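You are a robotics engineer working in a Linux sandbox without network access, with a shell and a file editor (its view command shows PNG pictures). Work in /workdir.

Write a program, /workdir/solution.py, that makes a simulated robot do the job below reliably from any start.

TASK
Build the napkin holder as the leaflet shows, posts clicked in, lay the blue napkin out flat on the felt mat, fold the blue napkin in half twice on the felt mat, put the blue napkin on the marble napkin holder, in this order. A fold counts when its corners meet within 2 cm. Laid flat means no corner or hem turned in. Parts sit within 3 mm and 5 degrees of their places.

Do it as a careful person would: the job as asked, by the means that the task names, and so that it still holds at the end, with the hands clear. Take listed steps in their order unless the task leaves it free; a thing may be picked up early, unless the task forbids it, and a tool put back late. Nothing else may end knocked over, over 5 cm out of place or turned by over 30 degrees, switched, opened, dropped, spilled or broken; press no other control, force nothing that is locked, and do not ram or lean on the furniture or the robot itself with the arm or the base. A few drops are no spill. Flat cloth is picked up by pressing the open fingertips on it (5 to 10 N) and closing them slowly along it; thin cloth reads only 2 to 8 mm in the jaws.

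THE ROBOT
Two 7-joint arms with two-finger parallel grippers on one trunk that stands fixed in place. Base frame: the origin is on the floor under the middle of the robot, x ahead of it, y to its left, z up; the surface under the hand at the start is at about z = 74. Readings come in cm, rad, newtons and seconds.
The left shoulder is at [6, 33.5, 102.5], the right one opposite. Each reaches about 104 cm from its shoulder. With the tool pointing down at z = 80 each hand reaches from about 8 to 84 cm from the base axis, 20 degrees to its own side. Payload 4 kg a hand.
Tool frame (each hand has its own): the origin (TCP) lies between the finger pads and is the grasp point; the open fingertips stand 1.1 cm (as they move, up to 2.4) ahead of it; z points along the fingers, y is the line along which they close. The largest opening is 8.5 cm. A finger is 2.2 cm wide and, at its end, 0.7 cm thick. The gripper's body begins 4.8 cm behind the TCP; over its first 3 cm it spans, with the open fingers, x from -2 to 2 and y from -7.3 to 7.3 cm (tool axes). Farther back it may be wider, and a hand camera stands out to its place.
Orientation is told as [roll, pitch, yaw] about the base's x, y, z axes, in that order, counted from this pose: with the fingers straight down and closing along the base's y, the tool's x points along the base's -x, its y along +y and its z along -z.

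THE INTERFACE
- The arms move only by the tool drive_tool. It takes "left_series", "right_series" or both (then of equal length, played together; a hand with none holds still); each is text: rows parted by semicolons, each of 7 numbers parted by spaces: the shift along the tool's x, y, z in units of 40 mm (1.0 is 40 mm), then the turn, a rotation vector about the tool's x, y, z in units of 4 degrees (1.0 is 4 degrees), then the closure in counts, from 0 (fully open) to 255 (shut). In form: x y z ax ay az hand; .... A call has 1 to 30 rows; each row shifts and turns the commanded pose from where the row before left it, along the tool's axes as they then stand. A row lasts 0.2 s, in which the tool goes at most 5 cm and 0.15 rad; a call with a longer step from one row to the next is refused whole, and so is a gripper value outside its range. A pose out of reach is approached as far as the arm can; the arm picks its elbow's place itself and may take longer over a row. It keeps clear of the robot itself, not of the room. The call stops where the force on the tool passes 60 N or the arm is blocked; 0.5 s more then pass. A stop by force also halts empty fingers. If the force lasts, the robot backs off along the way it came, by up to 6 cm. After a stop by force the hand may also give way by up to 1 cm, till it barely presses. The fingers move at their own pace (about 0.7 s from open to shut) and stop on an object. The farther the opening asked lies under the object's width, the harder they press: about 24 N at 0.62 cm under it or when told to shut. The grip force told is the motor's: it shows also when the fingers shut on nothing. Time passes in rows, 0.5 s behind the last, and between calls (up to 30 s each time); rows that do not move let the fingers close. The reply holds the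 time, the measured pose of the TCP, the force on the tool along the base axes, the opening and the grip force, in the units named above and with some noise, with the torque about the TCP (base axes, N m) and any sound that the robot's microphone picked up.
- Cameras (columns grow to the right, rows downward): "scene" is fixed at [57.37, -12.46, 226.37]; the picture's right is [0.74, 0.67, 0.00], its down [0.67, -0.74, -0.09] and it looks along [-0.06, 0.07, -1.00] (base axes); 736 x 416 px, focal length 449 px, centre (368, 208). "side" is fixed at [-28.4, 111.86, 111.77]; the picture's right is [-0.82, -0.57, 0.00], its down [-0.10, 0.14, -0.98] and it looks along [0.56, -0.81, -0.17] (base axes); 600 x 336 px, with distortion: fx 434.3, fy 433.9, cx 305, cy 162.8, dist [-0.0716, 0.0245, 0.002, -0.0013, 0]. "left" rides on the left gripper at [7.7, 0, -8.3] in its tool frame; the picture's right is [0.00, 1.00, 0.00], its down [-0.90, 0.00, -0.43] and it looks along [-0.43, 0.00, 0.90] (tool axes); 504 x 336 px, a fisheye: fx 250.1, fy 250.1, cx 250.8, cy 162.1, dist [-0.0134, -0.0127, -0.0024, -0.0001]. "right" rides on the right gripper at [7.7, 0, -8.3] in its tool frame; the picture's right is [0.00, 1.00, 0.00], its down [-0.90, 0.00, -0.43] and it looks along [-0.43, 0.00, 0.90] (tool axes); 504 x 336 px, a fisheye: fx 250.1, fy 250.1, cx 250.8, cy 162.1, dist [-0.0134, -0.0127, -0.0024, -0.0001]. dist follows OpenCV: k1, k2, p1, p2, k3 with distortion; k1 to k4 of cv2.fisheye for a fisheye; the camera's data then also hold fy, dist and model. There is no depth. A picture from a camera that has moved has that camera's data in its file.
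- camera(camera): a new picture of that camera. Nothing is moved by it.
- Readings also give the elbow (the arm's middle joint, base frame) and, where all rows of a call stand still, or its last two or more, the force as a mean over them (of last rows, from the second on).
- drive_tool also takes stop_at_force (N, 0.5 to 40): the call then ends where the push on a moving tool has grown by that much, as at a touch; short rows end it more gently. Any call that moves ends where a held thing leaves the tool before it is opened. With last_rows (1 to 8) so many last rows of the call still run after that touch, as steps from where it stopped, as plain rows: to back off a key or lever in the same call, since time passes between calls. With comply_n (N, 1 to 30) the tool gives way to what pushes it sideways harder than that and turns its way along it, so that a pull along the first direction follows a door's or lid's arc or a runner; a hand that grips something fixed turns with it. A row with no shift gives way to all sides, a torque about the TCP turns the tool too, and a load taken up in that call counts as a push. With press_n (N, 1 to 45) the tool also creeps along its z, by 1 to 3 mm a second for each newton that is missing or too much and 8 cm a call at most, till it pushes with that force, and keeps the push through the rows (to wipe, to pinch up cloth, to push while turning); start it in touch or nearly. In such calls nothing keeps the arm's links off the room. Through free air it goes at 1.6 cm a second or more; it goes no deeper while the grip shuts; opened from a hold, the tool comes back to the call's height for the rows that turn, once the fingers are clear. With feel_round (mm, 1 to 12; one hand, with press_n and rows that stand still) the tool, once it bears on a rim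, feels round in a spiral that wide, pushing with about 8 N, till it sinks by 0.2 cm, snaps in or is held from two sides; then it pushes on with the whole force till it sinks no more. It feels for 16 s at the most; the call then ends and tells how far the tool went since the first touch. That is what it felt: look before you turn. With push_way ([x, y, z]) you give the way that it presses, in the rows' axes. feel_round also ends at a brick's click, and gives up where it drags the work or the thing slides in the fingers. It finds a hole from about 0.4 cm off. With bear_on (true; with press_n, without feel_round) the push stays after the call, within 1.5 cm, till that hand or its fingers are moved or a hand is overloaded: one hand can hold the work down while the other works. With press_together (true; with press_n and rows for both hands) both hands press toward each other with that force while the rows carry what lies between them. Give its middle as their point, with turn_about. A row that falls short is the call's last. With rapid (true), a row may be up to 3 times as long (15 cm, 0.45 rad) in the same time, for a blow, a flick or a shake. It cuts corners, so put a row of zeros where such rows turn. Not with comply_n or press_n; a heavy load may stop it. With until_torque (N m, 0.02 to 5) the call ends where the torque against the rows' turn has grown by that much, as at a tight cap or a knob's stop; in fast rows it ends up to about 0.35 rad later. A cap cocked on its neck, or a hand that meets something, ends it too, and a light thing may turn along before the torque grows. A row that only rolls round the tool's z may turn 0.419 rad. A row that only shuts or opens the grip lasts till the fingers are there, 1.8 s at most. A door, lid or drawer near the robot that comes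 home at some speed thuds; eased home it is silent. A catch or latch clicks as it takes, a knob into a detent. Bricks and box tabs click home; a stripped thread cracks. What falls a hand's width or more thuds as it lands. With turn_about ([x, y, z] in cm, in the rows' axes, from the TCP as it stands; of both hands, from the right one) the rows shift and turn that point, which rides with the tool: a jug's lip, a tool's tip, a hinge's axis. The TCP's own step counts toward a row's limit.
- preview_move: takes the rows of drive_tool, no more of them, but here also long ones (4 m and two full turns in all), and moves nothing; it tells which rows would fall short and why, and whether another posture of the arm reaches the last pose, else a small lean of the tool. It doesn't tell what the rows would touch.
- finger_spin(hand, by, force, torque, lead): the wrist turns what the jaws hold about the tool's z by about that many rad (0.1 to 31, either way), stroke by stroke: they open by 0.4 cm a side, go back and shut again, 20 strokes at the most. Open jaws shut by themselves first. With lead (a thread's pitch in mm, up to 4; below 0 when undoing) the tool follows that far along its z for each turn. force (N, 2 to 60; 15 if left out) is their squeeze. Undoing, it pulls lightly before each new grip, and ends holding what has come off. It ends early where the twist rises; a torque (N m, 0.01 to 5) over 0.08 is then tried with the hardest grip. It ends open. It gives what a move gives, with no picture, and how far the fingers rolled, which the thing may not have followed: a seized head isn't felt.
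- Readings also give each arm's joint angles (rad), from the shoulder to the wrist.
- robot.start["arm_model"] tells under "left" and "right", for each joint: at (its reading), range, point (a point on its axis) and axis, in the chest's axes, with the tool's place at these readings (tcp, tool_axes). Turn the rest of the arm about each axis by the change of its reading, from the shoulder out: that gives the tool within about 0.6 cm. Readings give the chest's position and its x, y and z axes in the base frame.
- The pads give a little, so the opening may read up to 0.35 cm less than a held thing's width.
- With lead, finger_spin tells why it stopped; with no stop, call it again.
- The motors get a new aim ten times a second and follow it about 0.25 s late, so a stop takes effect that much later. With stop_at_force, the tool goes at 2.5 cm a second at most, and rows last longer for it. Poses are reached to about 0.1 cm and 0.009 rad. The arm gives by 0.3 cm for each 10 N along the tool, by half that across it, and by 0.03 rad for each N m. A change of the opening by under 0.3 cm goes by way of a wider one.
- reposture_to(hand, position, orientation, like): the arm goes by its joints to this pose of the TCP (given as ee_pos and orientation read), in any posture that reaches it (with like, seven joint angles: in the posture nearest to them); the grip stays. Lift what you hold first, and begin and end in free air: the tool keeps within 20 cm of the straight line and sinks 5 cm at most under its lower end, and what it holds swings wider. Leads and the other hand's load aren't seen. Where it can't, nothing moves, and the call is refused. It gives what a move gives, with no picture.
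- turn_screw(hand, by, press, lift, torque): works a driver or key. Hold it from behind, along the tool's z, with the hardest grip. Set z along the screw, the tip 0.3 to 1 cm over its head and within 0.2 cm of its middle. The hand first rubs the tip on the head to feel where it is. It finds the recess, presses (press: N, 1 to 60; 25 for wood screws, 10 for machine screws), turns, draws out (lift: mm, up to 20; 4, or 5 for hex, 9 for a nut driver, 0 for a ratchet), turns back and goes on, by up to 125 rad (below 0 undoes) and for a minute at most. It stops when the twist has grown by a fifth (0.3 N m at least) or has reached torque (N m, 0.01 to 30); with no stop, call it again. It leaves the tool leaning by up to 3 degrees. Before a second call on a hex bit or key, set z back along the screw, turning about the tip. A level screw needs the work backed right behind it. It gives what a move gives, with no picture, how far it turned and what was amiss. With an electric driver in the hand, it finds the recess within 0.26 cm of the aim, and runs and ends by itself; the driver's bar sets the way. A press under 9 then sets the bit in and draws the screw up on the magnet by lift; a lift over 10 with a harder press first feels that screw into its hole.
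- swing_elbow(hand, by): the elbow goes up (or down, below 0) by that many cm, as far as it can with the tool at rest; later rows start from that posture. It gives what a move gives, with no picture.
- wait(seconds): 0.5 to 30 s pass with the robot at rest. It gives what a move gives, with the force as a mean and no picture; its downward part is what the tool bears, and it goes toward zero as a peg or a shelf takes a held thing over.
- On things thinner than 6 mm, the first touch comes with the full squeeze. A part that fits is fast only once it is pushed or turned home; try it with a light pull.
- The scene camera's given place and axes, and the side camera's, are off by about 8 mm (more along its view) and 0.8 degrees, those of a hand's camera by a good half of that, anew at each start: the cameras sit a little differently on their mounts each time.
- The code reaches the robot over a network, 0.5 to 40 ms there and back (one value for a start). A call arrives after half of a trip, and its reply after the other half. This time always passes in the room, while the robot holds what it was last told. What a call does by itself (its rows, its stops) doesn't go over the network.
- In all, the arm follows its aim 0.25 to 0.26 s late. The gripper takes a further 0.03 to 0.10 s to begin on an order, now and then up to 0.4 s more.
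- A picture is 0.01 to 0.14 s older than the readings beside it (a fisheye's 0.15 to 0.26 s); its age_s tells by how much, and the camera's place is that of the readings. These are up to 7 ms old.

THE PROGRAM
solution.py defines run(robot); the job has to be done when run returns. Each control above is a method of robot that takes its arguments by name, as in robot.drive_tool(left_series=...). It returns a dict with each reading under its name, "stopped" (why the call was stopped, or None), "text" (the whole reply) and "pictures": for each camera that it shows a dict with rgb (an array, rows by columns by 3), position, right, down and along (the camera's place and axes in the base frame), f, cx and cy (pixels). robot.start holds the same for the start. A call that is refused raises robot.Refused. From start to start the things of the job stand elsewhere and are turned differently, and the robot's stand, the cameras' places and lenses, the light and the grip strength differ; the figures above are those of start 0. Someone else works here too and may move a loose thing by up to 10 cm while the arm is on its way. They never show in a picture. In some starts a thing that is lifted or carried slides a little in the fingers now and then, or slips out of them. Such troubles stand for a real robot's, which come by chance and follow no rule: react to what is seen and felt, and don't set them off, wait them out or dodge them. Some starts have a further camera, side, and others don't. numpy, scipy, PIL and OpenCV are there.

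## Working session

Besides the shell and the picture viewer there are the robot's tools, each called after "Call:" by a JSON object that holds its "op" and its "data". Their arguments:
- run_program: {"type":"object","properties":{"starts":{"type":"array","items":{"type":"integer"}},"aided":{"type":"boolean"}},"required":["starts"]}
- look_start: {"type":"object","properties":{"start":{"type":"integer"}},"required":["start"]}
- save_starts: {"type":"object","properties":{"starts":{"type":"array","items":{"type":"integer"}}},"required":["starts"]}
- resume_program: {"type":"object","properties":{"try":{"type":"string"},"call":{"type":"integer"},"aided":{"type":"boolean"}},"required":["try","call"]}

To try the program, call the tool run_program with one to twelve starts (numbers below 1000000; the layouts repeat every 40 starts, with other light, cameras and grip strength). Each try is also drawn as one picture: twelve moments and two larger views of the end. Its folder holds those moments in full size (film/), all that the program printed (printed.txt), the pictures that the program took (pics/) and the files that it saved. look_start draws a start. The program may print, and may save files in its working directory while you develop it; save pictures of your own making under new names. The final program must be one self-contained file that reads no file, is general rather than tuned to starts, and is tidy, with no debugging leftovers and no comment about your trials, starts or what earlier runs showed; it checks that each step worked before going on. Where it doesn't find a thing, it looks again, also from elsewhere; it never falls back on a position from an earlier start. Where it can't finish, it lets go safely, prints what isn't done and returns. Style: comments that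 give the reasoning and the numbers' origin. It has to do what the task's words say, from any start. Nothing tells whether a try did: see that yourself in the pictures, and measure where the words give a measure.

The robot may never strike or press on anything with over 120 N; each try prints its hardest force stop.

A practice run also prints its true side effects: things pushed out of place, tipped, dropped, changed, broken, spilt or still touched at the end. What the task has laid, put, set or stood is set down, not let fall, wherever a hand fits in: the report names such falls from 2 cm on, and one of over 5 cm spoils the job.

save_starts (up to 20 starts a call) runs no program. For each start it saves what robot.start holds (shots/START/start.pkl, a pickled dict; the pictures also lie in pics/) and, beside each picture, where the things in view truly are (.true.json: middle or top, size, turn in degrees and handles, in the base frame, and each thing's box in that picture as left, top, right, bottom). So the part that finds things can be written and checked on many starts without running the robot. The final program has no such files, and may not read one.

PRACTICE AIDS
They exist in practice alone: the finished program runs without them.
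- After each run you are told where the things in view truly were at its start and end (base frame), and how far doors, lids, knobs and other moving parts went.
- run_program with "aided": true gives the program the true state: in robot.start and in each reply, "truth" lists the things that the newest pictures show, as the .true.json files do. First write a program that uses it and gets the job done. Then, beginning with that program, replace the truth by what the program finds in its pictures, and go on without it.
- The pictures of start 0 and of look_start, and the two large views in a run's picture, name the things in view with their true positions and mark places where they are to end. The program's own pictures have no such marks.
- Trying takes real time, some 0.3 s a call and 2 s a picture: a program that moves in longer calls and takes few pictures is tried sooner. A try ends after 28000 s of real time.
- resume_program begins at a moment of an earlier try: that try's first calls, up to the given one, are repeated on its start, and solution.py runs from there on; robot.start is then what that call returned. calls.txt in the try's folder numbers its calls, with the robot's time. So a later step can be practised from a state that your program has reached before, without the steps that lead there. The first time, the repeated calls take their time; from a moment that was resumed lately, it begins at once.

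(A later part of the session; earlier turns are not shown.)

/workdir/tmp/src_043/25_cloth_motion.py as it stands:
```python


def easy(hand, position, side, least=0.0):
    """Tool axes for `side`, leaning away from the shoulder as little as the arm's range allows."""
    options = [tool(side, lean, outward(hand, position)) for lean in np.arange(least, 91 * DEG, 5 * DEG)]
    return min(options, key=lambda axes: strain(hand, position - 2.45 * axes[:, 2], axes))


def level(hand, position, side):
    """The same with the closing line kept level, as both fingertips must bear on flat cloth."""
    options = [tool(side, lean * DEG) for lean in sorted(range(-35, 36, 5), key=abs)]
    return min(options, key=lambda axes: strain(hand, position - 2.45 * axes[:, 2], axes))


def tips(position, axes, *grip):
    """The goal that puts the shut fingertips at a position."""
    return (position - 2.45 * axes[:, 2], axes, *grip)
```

View /workdir/tmp/a.png

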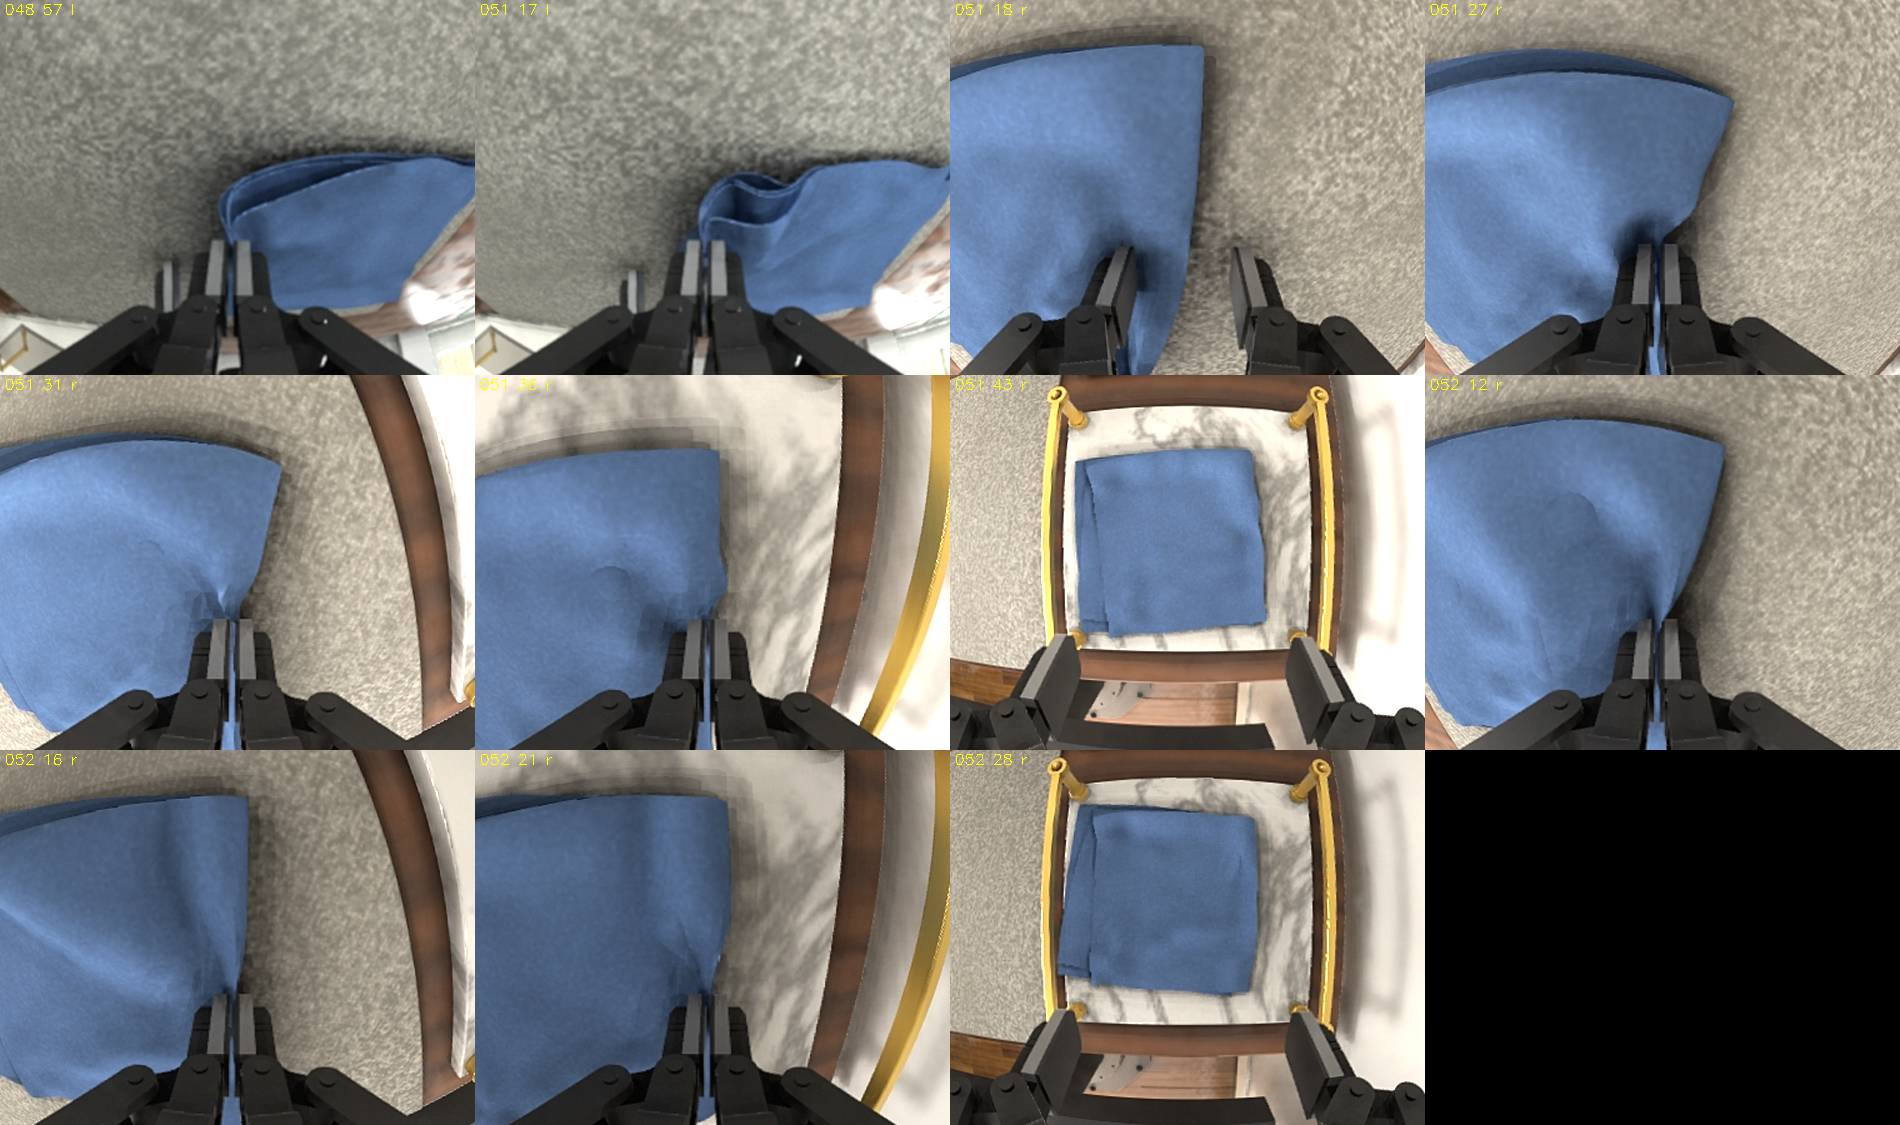

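```bash
cd /workdir && wc -l src/*.py dev/*.py && cat src/10_head.py src/20_motion.py src/25_cloth_motion.py
```

```text
    78 src/10_head.py
   213 src/20_motion.py
    21 src/25_cloth_motion.py
   188 src/30_vision.py
   227 src/35_parts.py
    83 src/37_outline.py
   116 src/40_work.py
   304 src/50_holder.py
   375 src/60_spread.py
   177 src/70_fold.py
     3 dev/ap.py
    48 dev/base0.py
   120 dev/c0.py
    46 dev/c1.py
    28 dev/c10.py
    29 dev/c11.py
    22 dev/c12.py
    36 dev/c13.py
    30 dev/c14.py
    17 dev/c15.py
    19 dev/c16.py
    24 dev/c17.py
    30 dev/c18.py
    15 dev/c19.py
    40 dev/c2.py
    24 dev/c20.py
    26 dev/c21.py
    11 dev/c22.py
    43 dev/c23.py
    20 dev/c24.py
    38 dev/c25.py
    27 dev/c26.py
    43 dev/c3.py
    30 dev/c4.py
    28 dev/c5.py
    48 dev/c6.py
    24 dev/c7.py
    30 dev/c8.py
    10 dev/c9.py
    43 dev/e1.py
    66 dev/e2.py
    47 dev/ld.py
     3 dev/m1.py
     9 dev/m2.py
     9 dev/m3.py
    41 dev/m4.py
     6 dev/m5.py
    50 dev/mock.py
    17 dev/mont.py
     9 dev/ov.py
    74 dev/spy.py
     8 dev/t2.py
    17 dev/t3.py
    25 dev/t_cal.py
    24 dev/t_parts.py
    18 dev/tp.py
  3157 total
"""Build the napkin holder, lay the napkin flat, fold it twice and put it on the holder.

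Lengths are in cm and angles in rad, in the robot's base frame, unless a name says otherwise.
"""
import itertools
import math
from collections import namedtuple
from functools import cached_property

import cv2
import numpy as np
from scipy import ndimage
from scipy.optimize import least_squares, minimize
from scipy.spatial.transform import Rotation

HANDS = ("left", "right")
UP = np.array([0.0, 0.0, 1.0])
DEG = math.pi / 180

TABLE_Z = 74.0
MAT_Z = 74.5


class Failed(Exception):
    """A step cannot be finished."""


def unit(v):
    v = np.asarray(v, float)
    return v / max(np.linalg.norm(v), 1e-9)


def norm(v):
    return float(np.linalg.norm(v))


def wrap(angle, period=2 * math.pi):
    return (angle + period / 2) % period - period / 2


def heading(v):
    return math.atan2(v[1], v[0])


def way(angle):
    return np.array([math.cos(angle), math.sin(angle)])


def left_of(v):
    return np.array([-v[1], v[0]])


def at(xy, z):
    return np.array([xy[0], xy[1], z], float)


def turn(vector):
    return Rotation.from_rotvec(vector).as_matrix()


def turn_between(a, b):
    """The rotation vector, in base axes, that takes orientation a to b."""
    return Rotation.from_matrix(b @ a.T).as_rotvec()


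class Frame:
    """A place and a heading on the table."""

    def __init__(self, middle, yaw=0.0):
        self.middle, self.yaw = np.array(middle[:2], float), yaw
        self.ahead, self.left = way(yaw), left_of(way(yaw))

    def place(self, ahead, left):
        return self.middle + self.ahead * ahead + self.left * left

    def local(self, xy):
        return (np.asarray(xy)[..., :2] - self.middle) @ np.array([self.ahead, self.left]).T


# ---------------------------------------------------------------------------------------------
# Motion
# ---------------------------------------------------------------------------------------------

FINGERS_DOWN = np.diag([-1.0, 1.0, -1.0])
SHOULDER = {"left": np.array([6.0, 33.5, 102.5]), "right": np.array([6.0, -33.5, 102.5])}
UPPER_ARM, FOREARM, HAND_LENGTH = 42.1, 31.5, 31.0  # from the joint points of arm_model
ROW_SHIFT, ROW_TURN = 4.8, 0.145  # a little under what a row may do
GIVE = np.array([0.015, 0.015, 0.03])  # cm for each N along the tool's axes


def tool(side, lean=0.0, toward=None):
    """Tool axes with the fingers down and the camera on the side that has the heading `side`.

    The fingers then lean by `lean` toward the heading `toward`. By default that is the camera's
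    side, which keeps the closing line level.
    """
    axes = turn(UP * (side - math.pi)) @ FINGERS_DOWN
    return turn(-at(left_of(way(side if toward is None else toward)), 0) * lean) @ axes


def arm_shape(hand, position, axes):
    """Shoulder-to-wrist distance, wrist bend and wrist twist of the arm with its elbow up.

    The twist is 0 with the camera opposite the elbow; the last joint ends at +-175 degrees of it.
    """
    line = position - HAND_LENGTH * axes[:, 2] - SHOULDER[hand]
    stretch = norm(line)
    along = line / stretch
    span = min(stretch, UPPER_ARM + FOREARM - 0.1)
    foot = (UPPER_ARM ** 2 - FOREARM ** 2 + span ** 2) / (2 * span)
    elbow = along * foot + unit(UP - along * along[2]) * math.sqrt(max(UPPER_ARM ** 2 - foot ** 2, 0))
    forearm = axes.T @ unit(along * span - elbow)
    return stretch, math.acos(np.clip(forearm[2], -1, 1)), math.atan2(forearm[1], forearm[0])


def strain(hand, position, axes):
    """How far a pose lies outside the range in which the arm moves freely; 0 inside it."""
    stretch, bend, twist = arm_shape(hand, position, axes)
    return (max(0, stretch - 70.0) + max(0, 29.0 - stretch)
            + max(0, bend - 106 * DEG) * 20 + max(0, 20 * DEG - bend) * 20
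            + max(0, abs(twist) - 155 * DEG) * 20)


def outward(hand, position):
    return heading(np.asarray(position[:2]) - SHOULDER[hand][:2])


def grip_for(opening):
    """Closure counts for an opening in cm (measured with empty fingers)."""
    return int(round(np.interp(opening, [0.0, 0.4, 1.8, 4.52, 8.5], [255, 240, 200, 120, 0])))


class Arms:
    """Drives the hands to poses given in the base frame."""

    def __init__(self, robot):
        self.robot = robot
        self.state = robot.start
        self.aim = {hand: self.pose(hand) for hand in HANDS}
        self.grip = {hand: grip_for(self.opening(hand)) if self.opening(hand) > 1.6 else 255 for hand in HANDS}

    def pose(self, hand):
        axes = Rotation.from_euler("xyz", self.state[hand + "_orientation"]).as_matrix() @ FINGERS_DOWN
        return np.array(self.state[hand + "_ee_pos"], float), axes

    def position(self, hand):
        return self.pose(hand)[0]

    def opening(self, hand):
        return self.state[hand + "_opening"]

    def force(self, hand):
        return np.array(self.state[hand + "_ft_force"], float)

    def play(self, paths, **options):
        """Run rows through the poses {hand: [(position, axes, grip), ...]}; True if not stopped."""
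        series = {}
        for hand, path in paths.items():
            position, axes = self.aim[hand]
            series[hand] = []
            for new_position, new_axes, grip in path:
                shift = axes.T @ (new_position - position) / 4.0
                spin = axes.T @ turn_between(axes, new_axes) / (4 * DEG)
                series[hand].append(" ".join("%.4f" % v for v in (*shift, *spin)) + " %d" % grip)
                position, axes = new_position, new_axes
        count = len(next(iter(series.values())))
        for first in range(0, count, 30):
            last = min(first + 30, count)
            self.state = self.robot.drive_tool(
                **{hand + "_series": ";".join(rows[first:last]) for hand, rows in series.items()}, **options)
            for hand, path in paths.items():
                self.aim[hand], self.grip[hand] = path[last - 1][:2], path[last - 1][2]
            # The robot keeps its commanded pose from call to call, but moves it at a stop, while it
            # presses and where a row falls short. The measured pose and the arm's give then tell it.
            moved = self.state["stopped"] or "press_n" in options or "out of reach" in self.state["text"]
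            for hand in paths:
                position, axes = self.pose(hand)
                force = axes.T @ self.force(hand)
                if norm(force) > 3:
                    position = position - axes @ (force * GIVE)
                off = norm(position - self.aim[hand][0]) > 0.3 or norm(turn_between(axes, self.aim[hand][1])) > 0.02
                if moved or (off and norm(force) < 4):
                    self.aim[hand] = (position, axes)
            if self.state["stopped"]:
                return False
        return True

    def line(self, hand, start, goal):
        """A pose as a function of 0..1 on a straight way, and its length, swing and roll.

        The hand rolls the way round that keeps the last joint off its ends.
        """
        (p, a), (q, b) = start, goal
        cross = np.cross(a[:, 2], b[:, 2])
        swing = unit(cross) * math.atan2(norm(cross), a[:, 2] @ b[:, 2])
        rest = (turn(swing) @ a).T @ b
        roll = math.atan2(rest[1, 0], rest[0, 0])

        def pose(s, roll):
            return p + (q - p) * s, turn(swing * s) @ a @ turn(UP * roll * s)

        def wound(roll):
            twist = np.unwrap([arm_shape(hand, *pose(s, roll))[2] for s in np.linspace(0, 1, 17)])
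            if start is self.aim[hand]:
                joint = self.state[hand + "_joint angles"][6] * (1 if hand == "right" else -1)
                twist += 2 * math.pi * round((joint - twist[0]) / (2 * math.pi))
            return max(abs(twist[-1]), 175 * DEG) + 0.01 * abs(roll)

        if abs(roll) > 0.1:
            roll = min(roll, roll - math.copysign(2 * math.pi, roll), key=wound)
        return (lambda s: pose(s, roll)), norm(q - p), norm(swing), abs(roll)

    def move(self, goals, speed=20.0, rest=0, **options):
        """Move straight to {hand: (position, axes[, grip])}; a list of such goals is a way through them.

        None keeps a value. The speed is in cm/s; `rest` rows that stand still are added.
        """
        goals = goals if isinstance(goals, list) else [goals]
        paths = {hand: [] for hand in goals[0]}
        poses = {hand: self.aim[hand] for hand in paths}
        grips = {hand: self.grip[hand] for hand in paths}
        for goal in goals:
            lines, count = {}, 1
            for hand, (position, axes, *grip) in goal.items():
                end = (poses[hand][0] if position is None else np.array(position, float),
                       poses[hand][1] if axes is None else axes)
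                lines[hand], length, swing, roll = self.line(hand, poses[hand], end)
                rows = max(length / min(speed * 0.2, ROW_SHIFT), math.hypot(swing, roll) / ROW_TURN)
                count = max(count, math.ceil(rows - 1e-6))
                poses[hand], grips[hand] = end, grip[0] if grip else grips[hand]
            for hand, pose in lines.items():
                paths[hand] += [(*pose(k / count), grips[hand]) for k in range(1, count + 1)]
        return self.play({hand: path + path[-1:] * rest for hand, path in paths.items()}, **options)

    def go(self, hand, position=None, axes=None, grip=None, **options):
        return self.move({hand: (position, axes) if grip is None else (position, axes, grip)}, **options)

    def shift(self, hand, by, **options):
        return self.go(hand, self.aim[hand][0] + by, **options)

    def settle(self, hand, position, axes, speed=10.0):
        """Go to a pose and take out most of the 1 mm and half degree that the joints' play leaves."""
        if not self.go(hand, position, axes, speed=speed):
            return False
        for _ in range(3):
            now, now_axes = self.pose(hand)
            error, twist = position - now, turn_between(now_axes, axes)
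            if norm(error[:2]) < 0.07 and abs(error[2]) < 0.15 and norm(twist) < 0.005:
                break
            aim, aim_axes = self.aim[hand]
            self.go(hand, aim + 0.6 * error, turn(0.6 * twist) @ aim_axes)
        return True

    def tool_pose(self, hand, angles):
        """Forward kinematics from the arm model in the start readings."""
        model = self.robot.start["arm_model"][hand]
        position, axes = np.array(model["tcp"], float), np.array(model["tool_axes"], float).T
        for k in reversed(range(7)):
            swing, point = turn(unit(model["axis"][k]) * (angles[k] - model["at"][k])), np.array(model["point"][k])
            position, axes = point + swing @ (position - point), swing @ axes
        return position + self.state["chest position"], axes

    def straighten(self, hand, swivel, within=0.15):
        """Set the arm's third joint, which swings the elbow, while the tool stays where it is.

        Rows leave that joint nearly as it is, so the posture then holds for the moves that follow.
        """
        angles = np.array(self.state[hand + "_joint angles"], float)
        if abs(angles[2] - swivel) < within:
            return
        position, axes = self.pose(hand)

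        def miss(q, third):
            p, a = self.tool_pose(hand, q)
            return np.r_[p - position, 30 * turn_between(a, axes), 30 * (q[2] - third)]

        for third in np.linspace(angles[2], swivel, 5)[1:]:
            angles = least_squares(miss, angles, args=(third,)).x
        try:
            self.state = self.robot.reposture_to(
                hand=hand, position=self.state[hand + "_ee_pos"], orientation=self.state[hand + "_orientation"],
                like=[float(wrap(q)) for q in angles])
        except self.robot.Refused:
            self.state = self.robot.swing_elbow(hand=hand, by=20)
        self.aim[hand] = self.pose(hand)

    def heard(self, sound):
        return any(line.startswith("heard") and sound in line for line in self.state["text"].split("\n"))

    def wait(self, seconds):
        self.state = self.robot.wait(seconds=seconds)

def tilt(axes, toward, angle):
    """The same tool with its fingers leaning by a further angle toward a level direction."""
    return turn(-at(left_of(toward), 0) * angle) @ axes


def easy(hand, position, side):
    """Tool axes for `side`, leaning from or toward the shoulder as little as the arm's range allows."""
    options = [tool(side, lean * DEG, outward(hand, position)) for lean in sorted(range(-30, 91, 5), key=abs)]
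    return min(options, key=lambda axes: strain(hand, *tips(position, axes)))


def level(hand, position, side):
    """The same with the closing line kept level, as both fingertips must bear on flat cloth."""
    options = [tool(side, lean * DEG) for lean in sorted(range(-35, 36, 5), key=abs)]
    return min(options, key=lambda axes: strain(hand, *tips(position, axes)))


def tips(position, axes, *grip):
    """The goal that puts the shut fingertips at a position."""
    return (position - 2.45 * axes[:, 2], axes, *grip)
```

```bash
cd /workdir && cat src/70_fold.py dev/m5.py dev/m3.py dev/m2.py dev/spy.py dev/R.sh dev/B.sh
```

```text
# ---------------------------------------------------------------------------------------------
# Folding the napkin and putting it on the holder
# ---------------------------------------------------------------------------------------------

FLAP = 2.6  # so much cloth stands up between the jaws when they clamp an edge
CLAMP = 4.0  # the opening for that


class Folder(Cloth):
    def first_fold(self, outline):
        """Lift the napkin by the middles of its side hems: both halves hang alike, and are drawn down as one.

        The crease ends on the far side, and the right hand keeps its end. Returns the outline, or None.
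        """
        arms, mat, box = self.arms, self.mat, outline.box
        spots = {}
        for hand in HANDS:
            hem = outline.nearest((outline.end(1, SIDE[hand]) + outline.end(-1, SIDE[hand])) / 2)
            spots[hand] = (hem - box.left * SIDE[hand] * 1.3, tool(box.yaw + math.pi / 2))
            self.side[hand] = 0.0
        self.bench.rise("right", 92)
        arms.move({hand: (at(xy, 95), axes) for hand, (xy, axes) in spots.items()})
        self.pinch(spots)
        if not all(map(self.holds, HANDS)):
            return None
        span, axes = self.span(), tool(mat.yaw + math.pi / 2)
        crease = max(60 - mat.middle[0], 1.5)  # where both hands reach the second fold, with the hems on the mat

        def both(ahead, height):
            """A little to the left, which keeps the knuckles off the holder in the second fold."""
            return {hand: tips(at(mat.place(ahead, 1.3 + SIDE[hand] * span / 2), MAT_Z + height), axes) for hand in HANDS}

        # The way down runs flat enough to keep the hems trailing, so that they can't curl under.
        if not (self.follow([both(0, 10), both(0, 20), both(crease - 22, 20)], 12, rest=4)
                and self.follow([both(crease - back, height) for back, height in ((20, 16), (14, 9), (6, 3.5), (0, 0.7))],
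                                10, rest=2)):
            return None
        self.slip_off("left", mat.ahead, 2.5)
        outline = self.overview("left", mat.place(crease - 15, 3), 100)
        note('FOLD1', self.bench.robot.n, fold_gaps())  # DEV
        return outline

    def slip_off(self, hand, direction, length, climb=0.0):
        """Open a hand while it moves on, so that the trailing finger doesn't push the cloth back."""
        position, axes = self.arms.aim[hand]
        self.arms.play({hand: [(position + at(direction, climb) * s, axes, grip_for(min(2 * s, 2.0)))
                               for s in np.arange(0.5, length + 0.1, 0.5)]})
        self.lift_off([hand])
        del self.side[hand]

    def pin(self, hand, xy, axes, inward):
        """Bear on all layers with the inner finger; the other one waits beyond their edge."""
        axes, spot = tilt(axes, inward, -3 * DEG), xy - inward * CLAMP / 2
        self.hover({hand: (spot, axes)}, grip_for(CLAMP), 1.6)
        self.arms.shift(hand, -UP * 2.5, speed=3, stop_at_force=2)
        self.arms.go(hand, rest=3, press_n=5, bear_on=True)

    def clamp(self, hand, inward):
        """Shut the outer finger on the layers that stand up beside the pinning one."""
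        arms = self.arms
        position, axes = arms.aim[hand]
        self.side[hand] = 0.0
        arms.play({hand: [(position + at(inward * k * CLAMP / 2, min(0.25, 0.5 * k)), axes, grip_for(CLAMP * (1 - k)))
                          for k in np.r_[np.linspace(0, 1, 8)[1:], 1, 1, 1]]})
        note('SHUT', arms.opening("left"), arms.opening("right"), gaps_now())  # DEV
        return self.holds(hand)

    def second_fold(self, outline):
        """Carry the right half over onto the left one.

        A pinch takes the upper layer alone. So the left hand pins both near corners with one finger, the
        right hand raises their hems against the other, and the left hand shuts on them.
        """
        arms = self.arms
        near_right, near_left = outline.end(-1, -1), outline.end(-1, 1)
        hem = Frame(near_right, heading(near_left - near_right) - math.pi / 2)
        width, left, ahead = norm(near_left - near_right), at(hem.left, 0), at(hem.ahead, 0)
        pin, held, upright = at(hem.place(1.6, FLAP), MAT_Z + 0.1), self.fingertips("right"), tool(hem.yaw, 20 * DEG)
        note('HEM', near_right, near_left, held)  # DEV

        def turned(part):
            """The right hand turns half round with its end of the crease; at first it leans away from the left one."""
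            return tilt(tool(hem.yaw + math.pi * (0.5 - part)), hem.ahead, -10 * DEG * (1 - part))

        arms.go("right", *tips(held + UP * 0.6, turned(0)), speed=8)
        arms.go("left", *tips(at(hem.place(1.6, 14), MAT_Z + 7), upright, grip_for(CLAMP)))  # under the right forearm
        self.pin("left", pin[:2], upright, hem.left)
        reach = norm(pin - held)
        raised = [{"right": tips(pin + left * s + UP * z + ahead * math.sqrt(reach ** 2 - s ** 2 - z ** 2), turned(part))}
                  for s, z, part in ((-1, 4, 0), (2, 7, 0.2), (5, 8, 0.4), (8, 7, 0.5))]
        if not (self.follow(raised, 8, rest=2) and self.clamp("left", hem.left)):
            return None
        # The hands stop short, as the cloth that hangs from them stretches out when they let go.
        starts = {"left": pin[:2], "right": held[:2]}
        ends = {hand: xy + hem.left * (width - 2 * hem.local(xy)[1]) for hand, xy in starts.items()}
        goals = []
        for k, height, part in ((0.25, 8, 0.5), (0.5, 10, 0.65), (0.75, 5.5, 0.9), (0.92, 2.4, 1), (1, 1.7, 1)):
            places = {hand: at(starts[hand] + (ends[hand] - starts[hand]) * k, MAT_Z + height) for hand in HANDS}
            places["right"] -= ahead * 1.2 * min(1, (part - 0.5) * 2)
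            leans = [tilt(turned(part), way(outward("right", places["right"])), lean * DEG) for lean in range(0, 31, 5)]
            goals.append({"left": tips(places["left"], tilt(upright, -hem.left, 50 * DEG * (part - 0.5))),
                          "right": tips(places["right"], min(leans, key=lambda axes: strain("right", *tips(places["right"], axes))))})
        if not self.follow(goals, 10, rest=2):
            return None
        note('DOWN2', self.bench.robot.n, gaps_now(1))  # DEV
        self.slip_off("left", hem.left, 3.0, 0.3)
        note('OFF L', gaps_now())  # DEV
        self.slip_off("right", hem.ahead, 2.5)
        self.bench.park("right")
        outline = self.overview("left", hem.place(7, width * 0.75), 94)
        note('FOLD2', self.bench.robot.n, fold_gaps())  # DEV
        return outline

    def take_by_back(self, outline):
        """The layers would shift in a pinch, so the left hand raises the back for the right one to clamp."""
        arms, box = self.arms, outline.box
        near, far = outline.end(-1, -1), outline.end(1, -1)
        back = outline.nearest((near + far) / 2)
        helper = tilt(tool(box.yaw + math.pi, -25 * DEG), box.left, 3 * DEG)
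        spot = outline.nearest(near + box.ahead * 2.0) + box.left * (V['deep'] - PINCH / 2)
        axes = tool(box.yaw, -5 * DEG)
        if not V['helper']:  # DEV
            self.bench.park("left")  # DEV
            self.side["right"] = 0.0  # DEV
            self.pinch({"right": (back + box.left * (V['deep'] - PINCH / 2), tilt(tool(box.yaw), box.left, 3 * DEG))}, 5, at(box.left, 0) * PINCH / 2 * 0.95)  # DEV
            return self.holds("right")  # DEV
        arms.go("left", *tips(at(spot, MAT_Z + 7), helper, grip_for(PINCH)))
        arms.go("right", *tips(at(back - box.left * 12 + box.ahead * 3, MAT_Z + 14), axes, grip_for(CLAMP)))
        self.pin("right", back + box.left * FLAP, axes, box.left)
        self.side["left"] = 0.0
        self.pinch({"left": (spot, helper)}, 5, at(box.left, 0) * PINCH / 2)
        note('HELPER', gaps_now())  # DEV
        if not (self.follow([{"left": (arms.aim["left"][0] + at(box.ahead * 0.3 + box.left * V['hy'], V['hz']), None)}], 5, rest=2)
                and note('RAISED', gaps_now(1)) is None  # DEV
                and self.clamp("right", box.left)):
            return False
        arms.go("left", grip=grip_for(2.0), rest=1)
        del self.side["left"]
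        arms.shift("left", at(box.left * 6 - box.ahead * 3, 7), speed=12)
        self.bench.park("left")
        return True

    def put_on_holder(self, outline):
        """Draw the folded napkin by the middle of its back over the near rail and down onto the marble."""
        arms, holder = self.arms, self.bench.holder
        if not self.take_by_back(outline):
            return None
        note('CLAMPED', gaps_now(1))  # DEV
        ahead, left = holder.local(self.fingertips("right"))
        stops = np.array([(ahead, left, MAT_Z + 1.3), (ahead * 0.9, left - 3, MAT_Z + 1.3), (0, 25, MAT_Z + 1.3),
                          (0, 23, MAT_Z + 1.3), (0, 15, 84), (0, 7, 84), (0, 1, 83), (0, -3.5, 80), (0, -5.7, MARBLE_Z + 1.6)])
        # The napkin swings in behind the hand like a trailer 11 cm long. The hand turns with it, or
        # the upper layer, which slides most easily, would be twisted against the others.
        goals, place, yaw = [], holder.place(ahead, left), outline.box.yaw
        for left in np.linspace(left, stops[-1, 1], 32)[1:]:
            ahead, z = (np.interp(-left, -stops[:, 1], stops[:, k]) for k in (0, 2))
            step, place = holder.place(ahead, left) - place, holder.place(ahead, left)
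            yaw += step @ way(yaw) / V['ell']
            lean = np.interp(left, (-5.7, 1), (18, 0)) * DEG
            goals.append({"right": tips(at(place, z), tilt(tool(yaw), -holder.left, lean))})
        if not self.follow(goals[:11], 8):  # DEV
            return None  # DEV
        note('DRAGGED', gaps_now(1))  # DEV
        goals = goals[11:]  # DEV
        if not self.follow(goals, 8, rest=2):
            return None
        note('DOWN3', gaps_now(1))  # DEV
        arms.go("right", arms.aim["right"][0] - at(holder.left, 0) * 0.6, grip=grip_for(1.8), rest=2)
        del self.side["right"]
        arms.shift("right", at(holder.left * 2.5, 9), speed=8)
        self.bench.rise("right", 92)
        view = self.bench.look_at("right", at(holder.middle, MARBLE_Z), 96, holder.yaw, 20 * DEG, 0)
        outline = find_napkin([view], holder.middle, 20, MARBLE_Z + 0.5)
        note('PUT', self.bench.robot.n, outline.share, holder.local(outline.box.middle), outline.size, outline.box.yaw / DEG, outline.dent, napkin(), fold_gaps())  # DEV
        return outline

DETAIL=1; VV=dict(helper=0,deep=2.8)
def main(robot):
    V.update(VV); b=restore(robot); f=Folder(b)
    o=find_napkin([b.look('left')],b.mat.middle,30,MAT_Z+0.3); note('START',gaps_now())
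    o=f.put_on_holder(o)

DETAIL=1
def main(robot):
    b=restore(robot)
    S=Spreader(b); o=S.overview('left',b.mat.place(-4,2)); note('ISFLAT',S.is_flat(o),robot.n)
    f=Folder(b); o=f.first_fold(o)
    o=o and f.second_fold(o)
    o=o and f.put_on_holder(o)
    note('END',bool(o)); f.let_go()

def main(robot):
    b=Bench(robot); b.get_ready(); b.survey(); Builder(b).build(); note('BUILT',robot.n)
    b.park('right'); b.true_camera('left'); note('READY',robot.n)
    o=Spreader(b).spread(); note('FLAT',robot.n)
    f=Folder(b); o=f.first_fold(o)
    o=o and f.second_fold(o)
    o=o and f.put_on_holder(o)
    note('END',bool(o)); f.let_go()

# ---- development only ----
import time, pickle, json, sys
class Spy:
    def __init__(s, robot):
        s.r=robot; s.start=robot.start; s.Refused=robot.Refused; s.f=open('log.txt','w'); s.n=0; s.pics=[]; s.keep={}; s.truth=robot.start.get('truth'); s.t0=time.time(); s.state=robot.start
        global SPY; SPY=s
    def note(s,*a):
        s.f.write('## '+' '.join(str(np.round(x,2).tolist()) if isinstance(x,np.ndarray) else ('%.2f'%x if isinstance(x,float) else str(x)) for x in a)+'\n'); s.f.flush()
    def __getattr__(s, name):
        fn=getattr(s.r,name)
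        def call(**kw):
            t=time.time(); s.n+=1
            try: r=fn(**kw)
            except s.Refused as e:
                s.note('REFUSED',name,e); raise
            if 'truth' in r: s.truth=r['truth']
            if name=='camera':
                p=dict(r['pictures'][kw['camera']]); p.pop('rgb')
                s.pics.append(dict(n=s.n,cam=kw['camera'],pic=p,state={k:v for k,v in s.state.items() if k not in('pictures','text','truth','arm_model')},truth=r.get('truth'),keep=dict(s.keep),rgb=cv2.imencode('.png',r['pictures'][kw['camera']]['rgb'])[1]))
                nap=[t for t in r.get('truth',[]) if t['name']=='blue napkin']
                s.f.write('%d pic#%d %s %s\n'%(s.n,len(s.pics)-1,kw['camera'],(nap[0]['own_corners'],nap[0]['lies_open']) if nap else ''))
            elif 'clock' in r:
                s.state=r
                hs=[h for h in HANDS if h+'_series' in kw or kw.get('hand')==h] or HANDS
                o={k:v for k,v in kw.items() if 'series' not in k and k not in('hand','position','orientation','like')}
                extra=[l for l in r['text'].split('\n') if not l.startswith(('clock','left_','right_','chest','left joints','right joints'))]
                s.f.write('%d %.1f (%.0f) %s %s'%(s.n,r['clock'],time.time()-s.t0,name[:5],o or ''))
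                for h in hs:
                    q=r[h+'_joint angles']
                    s.f.write(' | %s %s %s F%s o%.2f/%.0f e%.0f,%.0f q%.1f,%.1f,%.1f,%.1f'%(h[0].upper(),r[h+'_ee_pos'],np.round(np.degrees(r[h+'_orientation']),1).tolist(),r[h+'_ft_force'],r[h+'_opening'],r[h+'_grasp_force'],r[h+'_elbow'][1],r[h+'_elbow'][2],q[2],q[4],q[5],q[6]))
                s.f.write(' '+' / '.join(extra).replace('the force on the tool changed by as much as was asked','FORCE').split('; the commanded')[0][:170]+'\n')
            s.f.flush()
            return r
        return call
    def things(s,name): return [t for t in s.truth if t['name']==name]
    def done(s):
        pickle.dump(s.pics,open('pics.pkl','wb'))
def note(*a): SPY.note(*a)
def run(robot):
    s=Spy(robot)
    try: main(s)
    except Exception:
        import traceback; s.note(traceback.format_exc()); print(traceback.format_exc()[-600:])
    finally: s.done()

def truth(name,key='centre',near=None):
    T=[t[key] for t in (SPY.truth or []) if t['name']==name]
    if near is not None and T: T=min(T,key=lambda c:norm(np.array(c[:2])-near[:2]))
    return 'T%s'%T

def napkin():
    T=[t for t in (SPY.truth or []) if t['name']=='blue napkin']
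    return 'T%s %s'%(np.round(T[0]['own_corners'],1).tolist(),T[0]['lies_open']) if T else 'T-'

ROUNDS=6
def _nap():
    T=[t for t in (SPY.truth or []) if t['name']=='blue napkin']
    return np.array(T[0]['own_corners']) if T else None
def corner_off(xy):
    C=_nap()
    return 'T-' if C is None else 'off%s'%np.sort(np.linalg.norm(C[:,:2]-xy[:2],axis=1))[:2].round(1).tolist()
def fold_gaps():
    C=_nap()
    if C is None: return 'T-'
    return 'gaps%s'%sorted(round(norm(a-b),1) for a,b in itertools.combinations(C,2))
DETAIL=0
def gaps_now(pics=0):
    if not DETAIL: return ''
    if pics:
        for h in HANDS: SPY.camera(camera=h)
    SPY.camera(camera='scene')
    return napkin()+' '+fold_gaps()
V=dict(helper=1,deep=2.0,hy=0.6,hz=1.6,ell=11)
#!/bin/bash
# R.sh RUN MAIN: build for resuming RUN (restores calibration, mat and holder)
cd /workdir; python - "$1" <<'P' > tmp/keep.py
import sys,pickle,re,glob,numpy as np,os
d='runs/'+sys.argv[1]; s=d.split('start')[-1]
k=pickle.load(open(d+'/pics.pkl','rb'))[-1]['keep']
L=open(d+'/log.txt').read()
def fr(n):
    m=re.findall(r'## %s (\[.*?\]) (\S+)'%n,L)[-1]; return 'Frame(%s,%s*DEG)'%m
print('def restore(robot):\n    b=Bench(robot); b.mat=%s; b.holder=%s'%(fr('MAT'),fr('HOLDER')))
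print("    note('MAT',b.mat.middle,b.mat.yaw/DEG); note('HOLDER',b.holder.middle,b.holder.yaw/DEG)")
for h in k: print('    b.mount[%r],b.balance[%r]=robot.keep[%r]=np.array(%s),np.array(%s)'%(h,h,h,k[h][0].tolist(),np.array(k[h][1],float).tolist()))
print('    return b')
P
cat src/[1-8]*.py dev/spy.py tmp/keep.py dev/$2.py > solution.py; python -c "import solution"
#!/bin/bash
cd /workdir; cat src/[1-8]*.py dev/spy.py dev/$1.py > solution.py; python -c "import solution"
```

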